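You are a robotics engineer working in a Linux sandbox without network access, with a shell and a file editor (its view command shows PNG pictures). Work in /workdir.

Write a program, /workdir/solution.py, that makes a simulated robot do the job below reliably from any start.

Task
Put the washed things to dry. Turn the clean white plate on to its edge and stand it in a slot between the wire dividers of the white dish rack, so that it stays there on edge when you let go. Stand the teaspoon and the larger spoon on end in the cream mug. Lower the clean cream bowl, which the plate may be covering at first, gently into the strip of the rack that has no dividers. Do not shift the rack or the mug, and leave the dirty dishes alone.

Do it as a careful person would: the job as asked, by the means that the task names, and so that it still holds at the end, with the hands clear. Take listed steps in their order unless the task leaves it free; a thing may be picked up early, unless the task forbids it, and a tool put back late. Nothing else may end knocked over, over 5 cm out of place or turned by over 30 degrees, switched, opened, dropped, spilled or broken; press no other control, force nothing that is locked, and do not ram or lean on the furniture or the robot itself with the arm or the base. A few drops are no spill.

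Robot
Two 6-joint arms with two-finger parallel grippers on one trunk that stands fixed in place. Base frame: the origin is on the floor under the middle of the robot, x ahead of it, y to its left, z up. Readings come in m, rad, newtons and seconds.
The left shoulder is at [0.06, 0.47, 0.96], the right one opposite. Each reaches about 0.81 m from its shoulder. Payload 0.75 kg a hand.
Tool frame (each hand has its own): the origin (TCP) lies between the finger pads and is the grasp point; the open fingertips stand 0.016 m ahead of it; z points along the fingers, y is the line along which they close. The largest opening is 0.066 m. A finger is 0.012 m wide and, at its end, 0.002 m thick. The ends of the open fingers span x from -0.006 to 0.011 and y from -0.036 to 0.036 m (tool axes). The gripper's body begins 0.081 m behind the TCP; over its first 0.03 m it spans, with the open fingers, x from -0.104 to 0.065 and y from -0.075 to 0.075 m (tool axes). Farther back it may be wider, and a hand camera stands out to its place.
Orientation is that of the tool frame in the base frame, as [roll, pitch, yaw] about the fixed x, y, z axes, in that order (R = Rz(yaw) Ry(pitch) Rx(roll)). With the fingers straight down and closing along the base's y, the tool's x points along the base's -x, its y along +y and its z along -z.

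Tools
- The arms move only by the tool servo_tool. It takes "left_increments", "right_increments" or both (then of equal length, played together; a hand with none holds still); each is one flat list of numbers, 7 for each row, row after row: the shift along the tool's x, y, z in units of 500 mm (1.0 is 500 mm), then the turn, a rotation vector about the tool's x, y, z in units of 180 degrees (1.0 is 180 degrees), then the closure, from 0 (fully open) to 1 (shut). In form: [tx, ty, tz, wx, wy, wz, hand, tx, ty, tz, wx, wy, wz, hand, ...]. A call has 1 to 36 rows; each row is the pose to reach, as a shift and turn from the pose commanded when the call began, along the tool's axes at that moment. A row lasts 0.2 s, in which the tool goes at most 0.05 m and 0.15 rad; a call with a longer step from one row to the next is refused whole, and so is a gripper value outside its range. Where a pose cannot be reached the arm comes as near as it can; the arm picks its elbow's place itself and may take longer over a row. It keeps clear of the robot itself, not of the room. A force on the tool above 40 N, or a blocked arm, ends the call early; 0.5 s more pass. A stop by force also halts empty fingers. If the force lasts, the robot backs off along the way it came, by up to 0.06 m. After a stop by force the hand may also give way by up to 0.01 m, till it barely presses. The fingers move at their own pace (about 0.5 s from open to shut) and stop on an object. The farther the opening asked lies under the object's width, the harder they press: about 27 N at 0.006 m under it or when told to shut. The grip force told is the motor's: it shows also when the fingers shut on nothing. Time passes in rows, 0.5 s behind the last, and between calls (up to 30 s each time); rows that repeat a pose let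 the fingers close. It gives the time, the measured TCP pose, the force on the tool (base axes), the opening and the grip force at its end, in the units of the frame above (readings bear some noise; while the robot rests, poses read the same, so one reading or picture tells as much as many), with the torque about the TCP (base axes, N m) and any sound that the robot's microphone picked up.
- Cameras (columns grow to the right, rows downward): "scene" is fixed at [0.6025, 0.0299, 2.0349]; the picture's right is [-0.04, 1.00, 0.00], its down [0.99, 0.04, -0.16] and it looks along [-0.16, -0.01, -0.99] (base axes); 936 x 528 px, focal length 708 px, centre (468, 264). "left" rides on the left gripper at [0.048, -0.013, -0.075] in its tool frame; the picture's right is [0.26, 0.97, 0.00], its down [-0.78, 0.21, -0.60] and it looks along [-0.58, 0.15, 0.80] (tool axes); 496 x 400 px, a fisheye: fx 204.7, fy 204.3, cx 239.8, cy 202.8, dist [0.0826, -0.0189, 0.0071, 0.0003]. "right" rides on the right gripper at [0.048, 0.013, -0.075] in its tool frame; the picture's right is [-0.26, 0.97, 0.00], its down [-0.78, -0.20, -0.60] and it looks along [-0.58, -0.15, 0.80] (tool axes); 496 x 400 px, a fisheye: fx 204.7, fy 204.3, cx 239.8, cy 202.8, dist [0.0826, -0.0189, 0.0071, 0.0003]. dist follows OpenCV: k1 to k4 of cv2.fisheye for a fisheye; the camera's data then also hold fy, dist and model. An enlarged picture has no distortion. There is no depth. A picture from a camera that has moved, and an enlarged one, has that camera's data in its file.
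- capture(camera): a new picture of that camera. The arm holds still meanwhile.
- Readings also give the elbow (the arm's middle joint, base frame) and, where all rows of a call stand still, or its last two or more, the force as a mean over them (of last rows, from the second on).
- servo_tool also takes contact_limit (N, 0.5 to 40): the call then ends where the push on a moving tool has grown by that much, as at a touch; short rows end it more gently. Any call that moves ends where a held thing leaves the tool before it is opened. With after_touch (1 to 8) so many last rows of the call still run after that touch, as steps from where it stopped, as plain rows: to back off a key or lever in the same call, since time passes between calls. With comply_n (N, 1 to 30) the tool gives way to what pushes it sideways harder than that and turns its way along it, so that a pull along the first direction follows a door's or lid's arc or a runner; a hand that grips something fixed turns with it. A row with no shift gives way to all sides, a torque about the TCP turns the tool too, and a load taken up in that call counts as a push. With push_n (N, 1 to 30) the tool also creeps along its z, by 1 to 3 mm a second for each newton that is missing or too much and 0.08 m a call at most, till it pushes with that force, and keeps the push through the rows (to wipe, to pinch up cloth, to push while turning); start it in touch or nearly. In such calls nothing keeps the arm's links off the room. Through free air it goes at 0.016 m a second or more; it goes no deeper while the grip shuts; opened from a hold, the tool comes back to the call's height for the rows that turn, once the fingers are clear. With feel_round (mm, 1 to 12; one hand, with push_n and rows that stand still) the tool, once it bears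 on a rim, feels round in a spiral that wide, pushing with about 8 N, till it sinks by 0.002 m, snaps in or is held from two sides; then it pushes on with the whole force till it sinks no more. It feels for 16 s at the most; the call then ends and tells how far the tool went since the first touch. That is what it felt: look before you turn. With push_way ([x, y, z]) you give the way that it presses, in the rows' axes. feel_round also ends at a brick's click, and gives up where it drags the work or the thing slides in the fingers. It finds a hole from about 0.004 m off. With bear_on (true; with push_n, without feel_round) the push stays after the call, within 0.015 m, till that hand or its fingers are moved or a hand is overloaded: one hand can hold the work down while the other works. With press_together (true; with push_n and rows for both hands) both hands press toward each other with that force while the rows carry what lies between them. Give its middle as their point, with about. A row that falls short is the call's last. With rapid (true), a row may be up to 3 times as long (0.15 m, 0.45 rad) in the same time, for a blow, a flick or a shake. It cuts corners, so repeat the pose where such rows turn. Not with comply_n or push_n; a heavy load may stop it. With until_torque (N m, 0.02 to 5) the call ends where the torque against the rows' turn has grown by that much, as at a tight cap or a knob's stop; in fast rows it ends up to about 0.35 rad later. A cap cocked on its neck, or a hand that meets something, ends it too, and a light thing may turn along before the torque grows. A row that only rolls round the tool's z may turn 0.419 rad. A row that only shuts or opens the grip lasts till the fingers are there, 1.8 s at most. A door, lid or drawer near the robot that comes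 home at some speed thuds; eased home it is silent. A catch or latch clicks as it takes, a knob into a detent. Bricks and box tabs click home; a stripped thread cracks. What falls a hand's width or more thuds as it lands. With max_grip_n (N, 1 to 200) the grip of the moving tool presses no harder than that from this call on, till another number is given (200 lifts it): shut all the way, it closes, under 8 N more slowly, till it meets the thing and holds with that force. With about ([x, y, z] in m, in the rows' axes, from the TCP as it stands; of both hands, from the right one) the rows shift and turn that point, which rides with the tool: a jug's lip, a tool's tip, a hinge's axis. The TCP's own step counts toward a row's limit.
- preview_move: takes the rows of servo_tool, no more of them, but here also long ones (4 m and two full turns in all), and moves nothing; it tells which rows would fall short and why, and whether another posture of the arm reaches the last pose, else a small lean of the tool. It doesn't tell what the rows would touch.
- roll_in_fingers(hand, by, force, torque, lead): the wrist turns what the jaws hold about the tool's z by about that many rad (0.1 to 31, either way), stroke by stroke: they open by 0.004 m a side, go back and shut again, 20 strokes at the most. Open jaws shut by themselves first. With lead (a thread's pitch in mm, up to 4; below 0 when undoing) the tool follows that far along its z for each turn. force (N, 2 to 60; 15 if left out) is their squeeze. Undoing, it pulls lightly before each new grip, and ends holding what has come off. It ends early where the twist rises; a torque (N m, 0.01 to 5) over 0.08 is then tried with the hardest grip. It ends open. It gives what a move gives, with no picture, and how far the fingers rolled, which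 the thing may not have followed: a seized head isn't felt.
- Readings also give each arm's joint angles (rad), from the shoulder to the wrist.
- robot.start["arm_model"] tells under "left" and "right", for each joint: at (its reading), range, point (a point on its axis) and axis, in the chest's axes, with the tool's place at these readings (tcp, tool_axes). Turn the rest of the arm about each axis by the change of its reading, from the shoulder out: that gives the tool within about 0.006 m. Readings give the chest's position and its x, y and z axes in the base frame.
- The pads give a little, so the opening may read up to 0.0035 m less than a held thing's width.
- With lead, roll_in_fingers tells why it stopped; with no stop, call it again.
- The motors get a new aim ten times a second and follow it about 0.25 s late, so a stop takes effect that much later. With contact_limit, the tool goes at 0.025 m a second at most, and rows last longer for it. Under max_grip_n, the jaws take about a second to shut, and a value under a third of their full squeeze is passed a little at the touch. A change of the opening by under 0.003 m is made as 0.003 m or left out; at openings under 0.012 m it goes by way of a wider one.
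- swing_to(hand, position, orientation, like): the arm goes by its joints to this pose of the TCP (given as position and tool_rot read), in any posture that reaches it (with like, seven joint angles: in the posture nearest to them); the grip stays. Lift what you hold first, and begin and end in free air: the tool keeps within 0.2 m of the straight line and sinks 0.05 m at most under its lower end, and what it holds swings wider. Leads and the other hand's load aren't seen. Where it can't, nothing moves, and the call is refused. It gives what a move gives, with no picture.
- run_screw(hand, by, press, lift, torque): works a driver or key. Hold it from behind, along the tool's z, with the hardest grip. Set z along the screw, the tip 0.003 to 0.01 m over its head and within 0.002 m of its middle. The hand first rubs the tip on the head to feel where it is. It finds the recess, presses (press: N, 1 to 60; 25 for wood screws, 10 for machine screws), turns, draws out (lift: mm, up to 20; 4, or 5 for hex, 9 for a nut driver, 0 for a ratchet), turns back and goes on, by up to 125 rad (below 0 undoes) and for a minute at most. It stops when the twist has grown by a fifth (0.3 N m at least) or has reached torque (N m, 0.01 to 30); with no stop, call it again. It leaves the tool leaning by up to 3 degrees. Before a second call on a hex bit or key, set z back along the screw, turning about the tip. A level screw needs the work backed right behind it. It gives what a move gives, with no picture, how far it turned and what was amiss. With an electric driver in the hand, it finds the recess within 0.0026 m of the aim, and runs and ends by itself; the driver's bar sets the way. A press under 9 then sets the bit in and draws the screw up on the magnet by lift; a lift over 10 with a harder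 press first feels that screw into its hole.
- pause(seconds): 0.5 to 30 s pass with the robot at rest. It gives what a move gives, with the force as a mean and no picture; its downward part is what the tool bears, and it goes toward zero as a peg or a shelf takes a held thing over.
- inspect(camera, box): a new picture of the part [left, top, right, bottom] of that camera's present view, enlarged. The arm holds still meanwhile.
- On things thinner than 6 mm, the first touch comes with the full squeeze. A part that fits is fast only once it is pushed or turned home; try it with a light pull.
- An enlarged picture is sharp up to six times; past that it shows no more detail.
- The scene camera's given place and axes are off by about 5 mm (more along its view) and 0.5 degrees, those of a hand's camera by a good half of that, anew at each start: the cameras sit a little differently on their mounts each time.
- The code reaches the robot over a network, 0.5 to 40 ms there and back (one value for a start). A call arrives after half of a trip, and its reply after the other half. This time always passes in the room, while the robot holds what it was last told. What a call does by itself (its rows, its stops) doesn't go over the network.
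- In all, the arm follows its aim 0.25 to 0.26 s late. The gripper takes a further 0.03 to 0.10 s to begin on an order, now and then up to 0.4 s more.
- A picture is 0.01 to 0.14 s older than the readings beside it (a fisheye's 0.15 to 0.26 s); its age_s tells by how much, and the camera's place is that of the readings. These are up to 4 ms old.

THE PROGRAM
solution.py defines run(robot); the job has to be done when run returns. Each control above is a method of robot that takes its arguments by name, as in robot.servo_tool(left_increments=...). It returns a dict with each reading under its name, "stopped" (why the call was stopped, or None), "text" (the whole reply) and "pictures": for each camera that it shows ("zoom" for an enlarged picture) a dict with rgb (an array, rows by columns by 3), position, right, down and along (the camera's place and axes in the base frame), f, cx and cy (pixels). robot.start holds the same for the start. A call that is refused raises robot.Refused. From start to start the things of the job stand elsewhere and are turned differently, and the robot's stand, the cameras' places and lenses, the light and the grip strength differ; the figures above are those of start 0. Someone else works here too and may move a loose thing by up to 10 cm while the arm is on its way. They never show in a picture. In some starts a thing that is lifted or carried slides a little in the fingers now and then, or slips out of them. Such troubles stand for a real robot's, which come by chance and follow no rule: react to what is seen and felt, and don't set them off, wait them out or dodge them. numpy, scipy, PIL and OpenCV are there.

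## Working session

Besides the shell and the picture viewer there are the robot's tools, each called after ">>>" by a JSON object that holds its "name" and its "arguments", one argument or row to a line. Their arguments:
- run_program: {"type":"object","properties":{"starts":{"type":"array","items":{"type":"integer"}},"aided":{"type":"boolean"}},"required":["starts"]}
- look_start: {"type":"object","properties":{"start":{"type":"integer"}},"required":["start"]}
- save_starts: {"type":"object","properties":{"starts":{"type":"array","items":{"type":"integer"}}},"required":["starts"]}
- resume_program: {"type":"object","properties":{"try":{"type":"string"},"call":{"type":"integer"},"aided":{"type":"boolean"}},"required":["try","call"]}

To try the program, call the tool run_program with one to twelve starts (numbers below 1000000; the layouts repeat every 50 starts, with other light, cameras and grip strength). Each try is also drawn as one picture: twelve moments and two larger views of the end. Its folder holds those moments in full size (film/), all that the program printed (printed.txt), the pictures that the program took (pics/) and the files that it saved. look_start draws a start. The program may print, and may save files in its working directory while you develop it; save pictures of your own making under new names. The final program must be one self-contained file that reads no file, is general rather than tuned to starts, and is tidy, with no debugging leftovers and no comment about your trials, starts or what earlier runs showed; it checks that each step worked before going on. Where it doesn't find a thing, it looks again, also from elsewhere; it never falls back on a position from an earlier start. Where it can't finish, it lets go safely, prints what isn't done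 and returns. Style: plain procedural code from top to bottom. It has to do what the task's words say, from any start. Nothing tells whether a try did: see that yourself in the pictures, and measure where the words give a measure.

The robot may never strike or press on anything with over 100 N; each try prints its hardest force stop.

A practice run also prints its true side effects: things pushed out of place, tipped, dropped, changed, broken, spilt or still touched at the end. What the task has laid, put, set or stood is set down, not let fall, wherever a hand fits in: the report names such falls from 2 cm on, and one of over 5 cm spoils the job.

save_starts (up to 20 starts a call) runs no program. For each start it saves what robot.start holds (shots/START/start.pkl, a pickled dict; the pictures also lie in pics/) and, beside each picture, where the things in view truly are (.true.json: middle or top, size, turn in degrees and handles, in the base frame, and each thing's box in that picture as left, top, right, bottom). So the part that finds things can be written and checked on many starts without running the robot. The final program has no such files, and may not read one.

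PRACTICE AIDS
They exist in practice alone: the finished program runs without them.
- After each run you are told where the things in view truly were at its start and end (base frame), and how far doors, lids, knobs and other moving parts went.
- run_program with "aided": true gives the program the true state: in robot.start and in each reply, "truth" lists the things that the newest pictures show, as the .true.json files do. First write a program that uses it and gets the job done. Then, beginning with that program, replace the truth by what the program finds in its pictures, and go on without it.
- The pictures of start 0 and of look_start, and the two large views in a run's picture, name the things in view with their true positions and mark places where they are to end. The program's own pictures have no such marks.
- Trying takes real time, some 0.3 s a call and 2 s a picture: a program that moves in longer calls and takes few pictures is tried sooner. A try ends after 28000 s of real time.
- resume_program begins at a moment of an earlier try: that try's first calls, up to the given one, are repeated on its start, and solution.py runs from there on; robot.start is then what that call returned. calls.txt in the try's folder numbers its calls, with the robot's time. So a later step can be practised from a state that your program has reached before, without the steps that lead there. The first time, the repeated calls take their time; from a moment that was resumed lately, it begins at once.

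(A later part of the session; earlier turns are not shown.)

View /workdir/view/a.png

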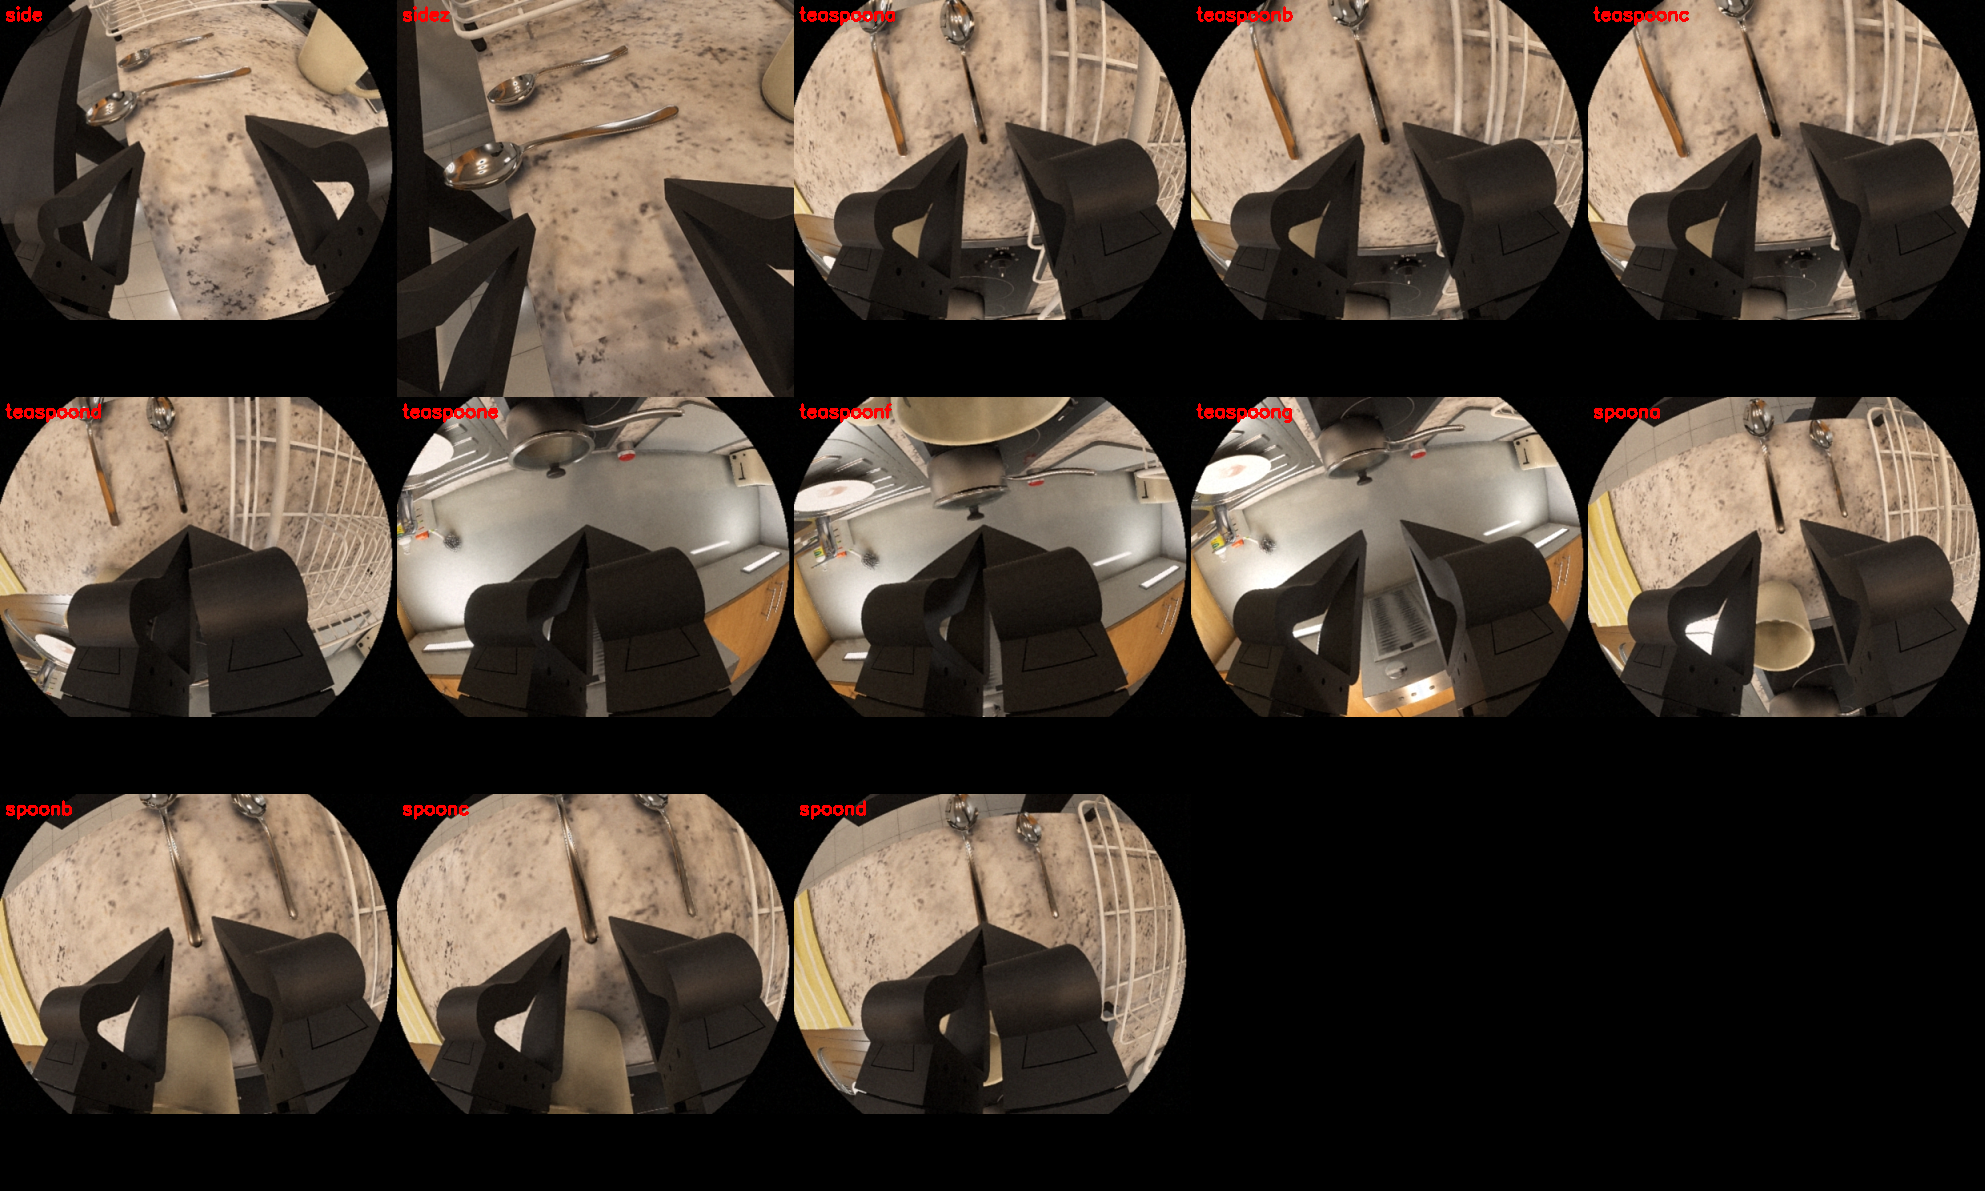

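```bash
cd /workdir; ls dev runs; wc -l dev/*.py
```

```text
dev:
__pycache__
cal.py
exp.py
geo.py
kin.py
lg.py
map0.pkl
mont.py
poses6.pkl
rackfit.py
reg.py
showlog.py
tips.py
truth.py

runs:
003_start0
004_start0
005_start0
006_start0
007_start0
008_start0
009_start0
010_start0
   21 dev/cal.py
   67 dev/exp.py
   38 dev/geo.py
   77 dev/kin.py
    3 dev/lg.py
   14 dev/mont.py
   64 dev/rackfit.py
   70 dev/reg.py
    5 dev/showlog.py
   31 dev/tips.py
   10 dev/truth.py
  400 total
```

```bash
cd /workdir/dev; cat kin.py geo.py reg.py exp.py
```

```text
import numpy as np, pickle
from scipy.spatial.transform import Rotation as Rot
SH={'left':np.array([.06,.47,.96]),'right':np.array([.06,-.47,.96])}
SG={'left':np.array([-1,1,1,-1,1,-1.]),'right':np.ones(6)}
LO=np.array([-3.054,-1.815,.035,-3.054,-1.8326,-3.054]); HI=np.array([3.054,1.2217,3.1067,3.054,2.199,3.054])
L1=np.hypot(.06,.3); OFF=np.arctan2(.06,.3); L2=.3; L3=.1997
def Rz(a): c,s=np.cos(a),np.sin(a); return np.array([[c,-s,0],[s,c,0],[0,0,1]])
def Ry(a): c,s=np.cos(a),np.sin(a); return np.array([[c,0,s],[0,1,0],[-s,0,c]])
def Rx(a): c,s=np.cos(a),np.sin(a); return np.array([[1,0,0],[0,c,-s],[0,s,c]])
def chain(h,q):
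    A=Rz(q[0]); e=SH[h]+A@Ry(q[1])@[.06,0,.3]; F=A@Ry(q[1]+q[2]); w=e+F[:,2]*L2
    R=F@Rz(q[3])@Ry(q[4])@Rz(q[5]); return e,w,w+R[:,2]*L3,R
def fk(h,q): return chain(h,q)[2:]
def wrap(a): return (a+np.pi)%(2*np.pi)-np.pi
def ik_all(h,p,R,margin=0.0):
    w=p-R[:,2]*L3-SH[h]; d=np.linalg.norm(w)
    if d>L1+L2-1e-3 or d<0.07: return []
    q1=np.arctan2(w[1],w[0]); r=np.hypot(w[0],w[1])
    q2=np.arctan2(r,w[2])-np.arccos((L1*L1+d*d-L2*L2)/(2*L1*d))-OFF
    q4=np.pi-np.arccos((L1*L1+L2*L2-d*d)/(2*L1*L2))+OFF
    M=(Rz(q1)@Ry(q2+q4)).T@R
    b=np.arccos(np.clip(M[2,2],-1,1)); a=np.arctan2(M[1,2],M[0,2]); c=np.arctan2(M[2,1],-M[2,0])
    out=[np.array([q1,q2,q4,a,b,c]),np.array([q1,q2,q4,wrap(a+np.pi),-b,wrap(c+np.pi)])]
    return [q for q in out if (q>LO+margin).all() and (q<HI-margin).all()]
def ik(h,p,R,near):
    s=ik_all(h,p,R)
    return min(s,key=lambda q:np.abs(q-near).sum()) if s else None
def readq(h,r): return np.delete(np.array(r[h+'_joint angles']),2)*SG[h]
def readpose(h,r): return np.array(r[h+'_position']),Rot.from_euler('xyz',r[h+'_tool_rot']).as_matrix()
def rv(R): return Rot.from_matrix(R).as_rotvec()
def rm(v): return Rot.from_rotvec(v).as_matrix()
def frame(z,y):
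    z=np.array(z,float); z/=np.linalg.norm(z); y=np.array(y,float); y=y-z*(y@z); y/=np.linalg.norm(y)
    return np.array([np.cross(y,z),y,z]).T
def dirn(az,dip): return np.array([np.cos(az)*np.cos(dip),np.sin(az)*np.cos(dip),-np.sin(dip)])
class Arm:
    def __init__(s,robot,h,log,q=None,grip=0):
        s.robot=robot; s.h=h; s.r=robot.start; s.q=readq(h,s.r) if q is None else np.array(q); s.grip=grip; s.log=log
    def play(s,qs,grip=None,**kw):
        qs=list(qs)
        if grip is not None: s.grip=grip
        while qs:
            p0,R0=fk(s.h,s.q); rows=[]; n=0
            for q in qs[:36]:
                p,R=fk(s.h,q); v=rv(R0.T@R)
                if np.linalg.norm(v)>2.6: break
                rows+=list(R0.T@(p-p0)/.5)+list(v/np.pi)+[s.grip]; n+=1
            s.r=s.robot.servo_tool(**{s.h+'_increments':[float(x) for x in rows]},**kw)
            s.q=qs[n-1]; qs=qs[n:]
            s.log.append(dict(kind='move',h=s.h,q=s.q.copy(),r={k:v for k,v in s.r.items() if k!='pictures'}))
            if s.r['stopped']: print('STOPPED',s.r['stopped']); break
        return s.r
    def joints(s,q,step=.035,turn=.12,hold=1,**kw):
        q=np.array(q,float); n=1
        while True:
            qs=[s.q+(q-s.q)*t for t in np.linspace(0,1,n+1)]; P=[fk(s.h,x) for x in qs]
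            if all(np.linalg.norm(a[0]-b[0])<=step and np.linalg.norm(rv(a[1].T@b[1]))<=turn for a,b in zip(P,P[1:])) and np.abs(q-s.q).max()/n<=turn*1.3: break
            n+=1
        return s.play(qs[1:]+[q]*hold,**kw)
    def goto(s,p,R,**kw):
        q=ik(s.h,np.array(p,float),R,s.q); assert q is not None,'no ik'
        return s.joints(q,**kw)
    def line(s,p,R=None,step=.02,turn=.1,hold=1,**kw):
        p0,R0=fk(s.h,s.q); R=R0 if R is None else R; v=rv(R0.T@R); p=np.array(p,float)
        n=int(max(np.linalg.norm(p-p0)/step,np.linalg.norm(v)/turn))+1; q=s.q; qs=[]
        for t in np.linspace(0,1,n+1)[1:]:
            q=ik(s.h,p0+(p-p0)*t,R0@rm(v*t),q); assert q is not None,'no ik'; qs.append(q)
        return s.play(qs+[q]*hold,**kw)
    def shot(s,cam=None,box=None,tag=''):
        cam=cam or s.h
        r=s.robot.capture(camera=cam) if box is None else s.robot.inspect(camera=cam,box=[int(b) for b in box])
        p=next(iter(r['pictures'].values()))
        s.log.append(dict(kind='pic',h=s.h,cam=cam,tag=tag,pic=p,q=s.q.copy(),r={k:v for k,v in s.r.items() if k!='pictures'},truth=r.get('truth')))
        return p
    def rep(s,tag=''):
        p,R=readpose(s.h,s.r); pc,Rc=fk(s.h,s.q)
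        print(tag,'p',p.round(4),'dq',((readq(s.h,s.r)-s.q)*1000).round(0),'dp',((p-pc)*1000).round(1),'F',s.r[s.h+'_wrist_force'],'T',s.r[s.h+'_wrist_torque'],'w',s.r[s.h+'_gripper_width'],s.r[s.h+'_finger_force'])
import numpy as np, cv2, json, pickle
from scipy.spatial.transform import Rotation as Rot
from scipy.optimize import least_squares
TOP=0.9
def load(path):
    p=json.load(open(path+'.json')); p={k:(np.array(v) if isinstance(v,list) else v) for k,v in p.items()}
    p['rgb']=cv2.imread(path+'.png')[:,:,::-1].copy(); return p
def camR(p):
    R=np.array([p['right'],p['down'],p['along']],float).T
    u,_,vt=np.linalg.svd(R); return u@vt
def project(p,X,pose=None):
    c,R=(np.asarray(p['position']),camR(p)) if pose is None else pose
    v=(np.asarray(X)-c)@R
    if p.get('model')=='fisheye':
        r=np.hypot(v[...,0],v[...,1])+1e-12; t=np.arctan2(r,v[...,2]); k=p['dist']; t2=t*t
        s=t*(1+t2*(k[0]+t2*(k[1]+t2*(k[2]+t2*k[3]))))/r
        return np.stack([p['f']*v[...,0]*s+p['cx']-.5,p['fy']*v[...,1]*s+p['cy']-.5],-1)
    z=np.maximum(v[...,2],1e-6)
    return np.stack([p['f']*v[...,0]/z+p['cx']-.5,p['f']*v[...,1]/z+p['cy']-.5],-1)
def rays(p,uv):
    uv=np.asarray(uv,float)
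    x=(uv[...,0]+.5-p['cx'])/p['f']; y=(uv[...,1]+.5-p['cy'])/p.get('fy',p['f'])
    if p.get('model')=='fisheye':
        d=np.hypot(x,y)+1e-12; t=d.copy(); k=p['dist']
        for _ in range(12):
            t2=t*t
            t=t-(t*(1+t2*(k[0]+t2*(k[1]+t2*(k[2]+t2*k[3]))))-d)/(1+t2*(3*k[0]+t2*(5*k[1]+t2*(7*k[2]+t2*9*k[3]))))
        return np.stack([x/d*np.sin(t),y/d*np.sin(t),np.cos(t)],-1)
    v=np.stack([x,y,np.ones_like(x)],-1); return v/np.linalg.norm(v,axis=-1,keepdims=True)
def onplane(p,uv,z=TOP,pose=None):
    c,R=(np.asarray(p['position']),camR(p)) if pose is None else pose
    d=rays(p,uv)@R.T
    return c+d*((z-c[2])/d[...,2])[...,None]
def ortho(p,box,res,z=TOP,pose=None,img=None):
    x0,x1,y0,y1=box
    X,Y=np.meshgrid(np.arange(x0,x1,res),np.arange(y0,y1,res),indexing='ij')
    uv=project(p,np.stack([X,Y,np.full_like(X,z)],-1),pose).astype(np.float32)
    return cv2.remap(p['rgb'] if img is None else img,uv[...,0],uv[...,1],cv2.INTER_CUBIC)
from geo import *
from kin import rv,rm
BOX=(0.1,1.0,-0.8,0.8); RES=0.001
def bandpass(g,ok,s1,s2):
    w=ok.astype(np.float32); g=np.log(g.astype(np.float32)+12)*w
    b=lambda a,s: cv2.GaussianBlur(a,(0,0),s)
    return (b(g,s1)/(b(w,s1)+1e-4)-b(g,s2)/(b(w,s2)+1e-4))*w
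def grid(box,res,z=TOP):
    X,Y=np.meshgrid(box[0]+res*np.arange(round((box[1]-box[0])/res)),box[2]+res*np.arange(round((box[3]-box[2])/res)),indexing='ij')
    return np.stack([X,Y,np.full_like(X,z)],-1)
def warp(p,pose,G):
    uv=project(p,G,pose).astype(np.float32)
    g=p['rgb'].mean(2).astype(np.float32)
    ok=np.ones(g.shape,np.uint8)
    if p.get('model')=='fisheye' or p.get('hand'):
        dark=(cv2.GaussianBlur(g,(0,0),1.5)<0.45*np.percentile(g,80)).astype(np.uint8)
        ok=1-cv2.dilate(cv2.morphologyEx(dark,cv2.MORPH_OPEN,np.ones((7,7))),np.ones((7,7)))
    ok=cv2.remap(ok,uv[...,0],uv[...,1],cv2.INTER_NEAREST)>0
    v=G-pose[0]; d=np.linalg.norm(v,axis=-1)
    size=d*d/np.abs(v[...,2])/p['f']
    return cv2.remap(g,uv[...,0],uv[...,1],cv2.INTER_LINEAR,borderMode=cv2.BORDER_REPLICATE),ok,size
def make_map(refs,poses=None):
    G=grid(BOX,RES); M=np.zeros(G.shape[:2],np.float32); best=np.full(M.shape,np.inf)
    for i,p in enumerate(refs):
        g,ok,size=warp(p,(p['position'],camR(p)) if poses is None else poses[i],G)
        b=bandpass(g,ok,.8,5); use=ok&(size<best); M[use]=b[use]; best[use]=size[use]
    return M
def matches(p,pose,M,k,half,reach,maxsize):
    res=RES*k
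    Mk=M if k==1 else cv2.resize(M,None,fx=1/k,fy=1/k,interpolation=cv2.INTER_AREA)
    o=np.array([BOX[0],BOX[2]])+RES*(k-1)/2
    i0=np.maximum(((pose[0][:2]-.4-o)/res).astype(int),0); i1=np.minimum(((pose[0][:2]+.4-o)/res).astype(int),Mk.shape)
    G=grid((o[0]+i0[0]*res,o[0]+i1[0]*res,o[1]+i0[1]*res,o[1]+i1[1]*res),res)
    g,ok,size=warp(p,pose,G); ok&=size<maxsize
    B=bandpass(g,ok,.8/k**.5,5/k)
    good=cv2.erode(ok.astype(np.uint8),np.ones((2*half+1,)*2),borderValue=0)
    step=max(half,int(np.sqrt(good.sum()/500)))
    A=[];W=[];S=[]
    for i,j in np.argwhere(good[::step,::step])*step:
        a,b=i+i0[0],j+i0[1]; r=half+reach
        if a<r or b<r or a+r>=Mk.shape[0] or b+r>=Mk.shape[1]: continue
        c=cv2.matchTemplate(Mk[a-r:a+r+1,b-r:b+r+1],B[i-half:i+half+1,j-half:j+half+1],cv2.TM_CCOEFF_NORMED)
        _,m,_,(x,y)=cv2.minMaxLoc(c)
        if m<.45 or min(x,y)==0 or max(x,y)==2*reach: continue
        dy=.5*(c[y-1,x]-c[y+1,x])/(c[y-1,x]-2*m+c[y+1,x]-1e-9); dx=.5*(c[y,x-1]-c[y,x+1])/(c[y,x-1]-2*m+c[y,x+1]-1e-9)
        A.append(G[i,j]); W.append(G[i,j]+[(y+dy-reach)*res,(x+dx-reach)*res,0]); S.append(size[i,j])
    return np.array(A).reshape(-1,3),np.array(W).reshape(-1,3),np.array(S)
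def hit(c,d): return c+d*((TOP-c[2])/d[:,2])[:,None]
def fitpose(prior,pose,A,W,S,tol,sig=(.008,.06)):
    d=(A-pose[0])@pose[1]; n=len(d)
    sc=np.maximum(S/.0015,1)[:,None]
    x0=np.r_[pose[0]-prior[0],rv(pose[1]@prior[1].T)]; sg=np.repeat(sig,3)
    res=lambda x:(hit(prior[0]+x[:3],d@(rm(x[3:])@prior[1]).T)-W)[:,:2]/sc
    r0=res(x0); J=np.stack([(res(x0+e*1e-5)-r0)/1e-5 for e in np.eye(6)],-1)
    idx=np.random.default_rng(0).integers(n,size=(1500,3))
    Js=J[idx].reshape(-1,6,6); rs=r0[idx].reshape(-1,6); lam=np.diag((tol/3/sg)**2)
    X=-np.linalg.solve(Js.transpose(0,2,1)@Js+lam,(np.einsum('sij,si->sj',Js,rs)+lam@x0)[...,None])[...,0]
    e=np.linalg.norm(r0[None]+np.einsum('nij,sj->sni',J,X),axis=-1)
    x=x0+X[np.argmin(np.minimum(e,tol).sum(1)+tol*.1*(((X+x0)/sg)**2).sum(1))]
    for _ in range(3):
        inl=np.linalg.norm(res(x),axis=1)<tol
        x=least_squares(lambda x:np.r_[res(x)[inl].ravel()/(tol/3),x/sg],x).x
    return (prior[0]+x[:3],rm(x[3:])@prior[1]),inl,np.sqrt((res(x)[inl]**2).mean()) if inl.any() else 0
def register(p,M,prior=None,verbose=False):
    prior=prior or (p['position'],camR(p)); pose=prior; info=[]
    for k,half,reach,tol,ms in((2,10,24,.005,.004),(1,14,8,.002,.004),(1,12,3,.001,.003)):
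        A,W,S=matches(p,pose,M,k,half,reach,ms)
        if len(A)<6: return None,info
        pose,inl,rms=fitpose(prior,pose,A,W,S,tol); info.append((int(inl.sum()),len(A),round(float(rms*1000),2)))
    return pose,info
import sys; sys.path.insert(0,'/workdir/dev')
from kin import *; from cal import *
from scipy.ndimage import map_coordinates
np.set_printoptions(suppress=True,linewidth=200,precision=4)
D=np.radians
NEAR=np.array([(.012,.042,-.002),(.0086,.033,.016),(-.0018,.033,.016),(-.0024,.0325,-.009)])
FAR=np.array([(.012,-.0419,-.0045),(.0083,-.033,.016),(-.0019,-.033,.016),(-.0066,-.0337,-.002)])
def mount(h,r,p):
    tp,tR=readpose(h,r); s=np.array([1,1 if h=='right' else -1,1]); c0=np.array([.0482,.0128,-.0747])*s; Rc=tR.T@camR(p)
    lg=np.log(cv2.GaussianBlur(p['rgb'].mean(2).astype(np.float32),(0,0),.7)+10)
    A=np.r_[NEAR[:-1],FAR[:-1]]*s; B=np.r_[NEAR[1:],FAR[1:]]*s; t=np.linspace(.1,.9,8)[None,:,None]
    P=(A[:,None]+(B-A)[:,None]*t).reshape(-1,3); T=np.repeat(B-A,8,0)*.01
    sg=np.repeat([1,-1],24)*s[1]
    def score(d):
        u=project(p,P-d[:,None],(c0,Rc)); n=project(p,P+T-d[:,None],(c0,Rc))-u; n=n[...,::-1]*[1,-1]/np.linalg.norm(n,axis=-1,keepdims=True)*sg[:,None]
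        f=lambda q:map_coordinates(lg,[q[...,1],q[...,0]],order=1)
        return (f(u-n)-f(u+n)).mean(-1)
    d=np.zeros(3)
    for st,n in((.0008,9),(.0002,5)):
        G=d+st*(np.indices((2*n+1,)*3).reshape(3,-1).T-n); sc=score(G); d=G[sc.argmax()]
    return c0+d,Rc,sc.max()
def things(r):
    T={}
    for t in r.get('truth') or []:
        n=t['name']
        if n=='dish rack': n={0.27:'slots',0.38:'strip',0.42:'rack'}[t['size'][0]]
        T[n]=t
    return T
def ori(az,dip,roll): return Rz(D(az))@Ry(D(90+dip))@Rz(D(roll))
class Exp:
    def __init__(s,robot,st):
        s.log=[]; s.robot=robot; s.L=Arm(robot,'left',s.log); s.R=Arm(robot,'right',s.log)
        d=pickle.load(open(f'/workdir/shots/{st}/start.pkl','rb')); from truth import truth; s.T=truth(st)
        p0=d['pictures']['scene']
        for A in(s.L,s.R):
            A.cam=mount(A.h,d,d['pictures'][A.h]); A.dp=np.zeros(3); A.dR=np.eye(3); print(A.h,A.cam[0],A.cam[2])
        import os
        f=f'/workdir/dev/map{st}.pkl'
        if os.path.exists(f): s.sp,s.M=pickle.load(open(f,'rb')); return
        refs=[]
        for c in((.45,.4),(.45,0),(.45,-.4)):
            uv=project(p0,np.array([[c[0]+a,c[1]+b,.9] for a in(-.22,.22) for b in(-.24,.24)])); lo=np.maximum(uv.min(0),0); hi=np.minimum(uv.max(0),[936,528])
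            refs.append(s.L.shot('scene',[*lo,*hi],'ref'))
        s.sp,v=cal_scene(p0,refs,s.T['strip']); s.M=make_map(refs+[p0],[s.sp]*4)
        yaw=D(s.T['strip']['yaw']+90); R=Rz(yaw); c=np.array(s.T['strip']['top'])+R@[.083,0,0]; c[2]=0
        A,B,w=rf.segs(X); m=np.zeros(s.M.shape,np.uint8)
        for a,b in zip(A@R.T+c,B@R.T+c):
            e=[(hit(s.sp[0],(x-s.sp[0])[None])[0,:2]-[BOX[0],BOX[2]])/RES for x in(a,b)]
            cv2.line(m,tuple(e[0][::-1].astype(int)),tuple(e[1][::-1].astype(int)),1,11)
        s.M[m>0]=0; pickle.dump((s.sp,s.M),open(f,'wb'))
    def true(s,A):
        p,R=readpose(A.h,A.r); return p+A.dp,A.dR@R
    def look(s,A,tag='',box=None):
        p=A.shot(tag=tag,box=box); p['hand']=1; tp,tR=s.true(A)
        pose,info=register(p,s.M,(tp+tR@A.cam[0],tR@A.cam[1]))
        if pose is None or info[-1][0]<25: print(tag,'no reg',info); return p
        s.log[-1]['pose']=pose; R=pose[1]@A.cam[1].T; rp,rR=readpose(A.h,A.r); A.dR=R@rR.T; A.dp=pose[0]-R@A.cam[0]-rp
        print(tag,'true',s.true(A)[0],'dp',(A.dp*1000).round(1),'rot',np.degrees(rv(A.dR)).round(1),info[-1]); return p
    def go(s,A,p,R,line=False,fix=1,**kw):
        p=np.array(p,float); pr,Rr=p-A.dp,A.dR.T@R
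        (A.line if line else A.goto)(pr,Rr,**kw)
        q=ik(A.h,pr,Rr,A.q)
        for _ in range(fix):
            a,b=readpose(A.h,A.r); e=q-ik(A.h,a,b,q); A.joints(A.q+e,hold=2)
    def tell(s,name,tag='',cam='scene',box=None):
        s.L.shot(cam,box,tag); t=things(s.log[-1]).get(name); print(tag,name,t and {k:t[k] for k in('centre','size','yaw','tilt','foot_top_z') if k in t}); return t
    def save(s): pickle.dump(s.log,open('log.pkl','wb'))
```

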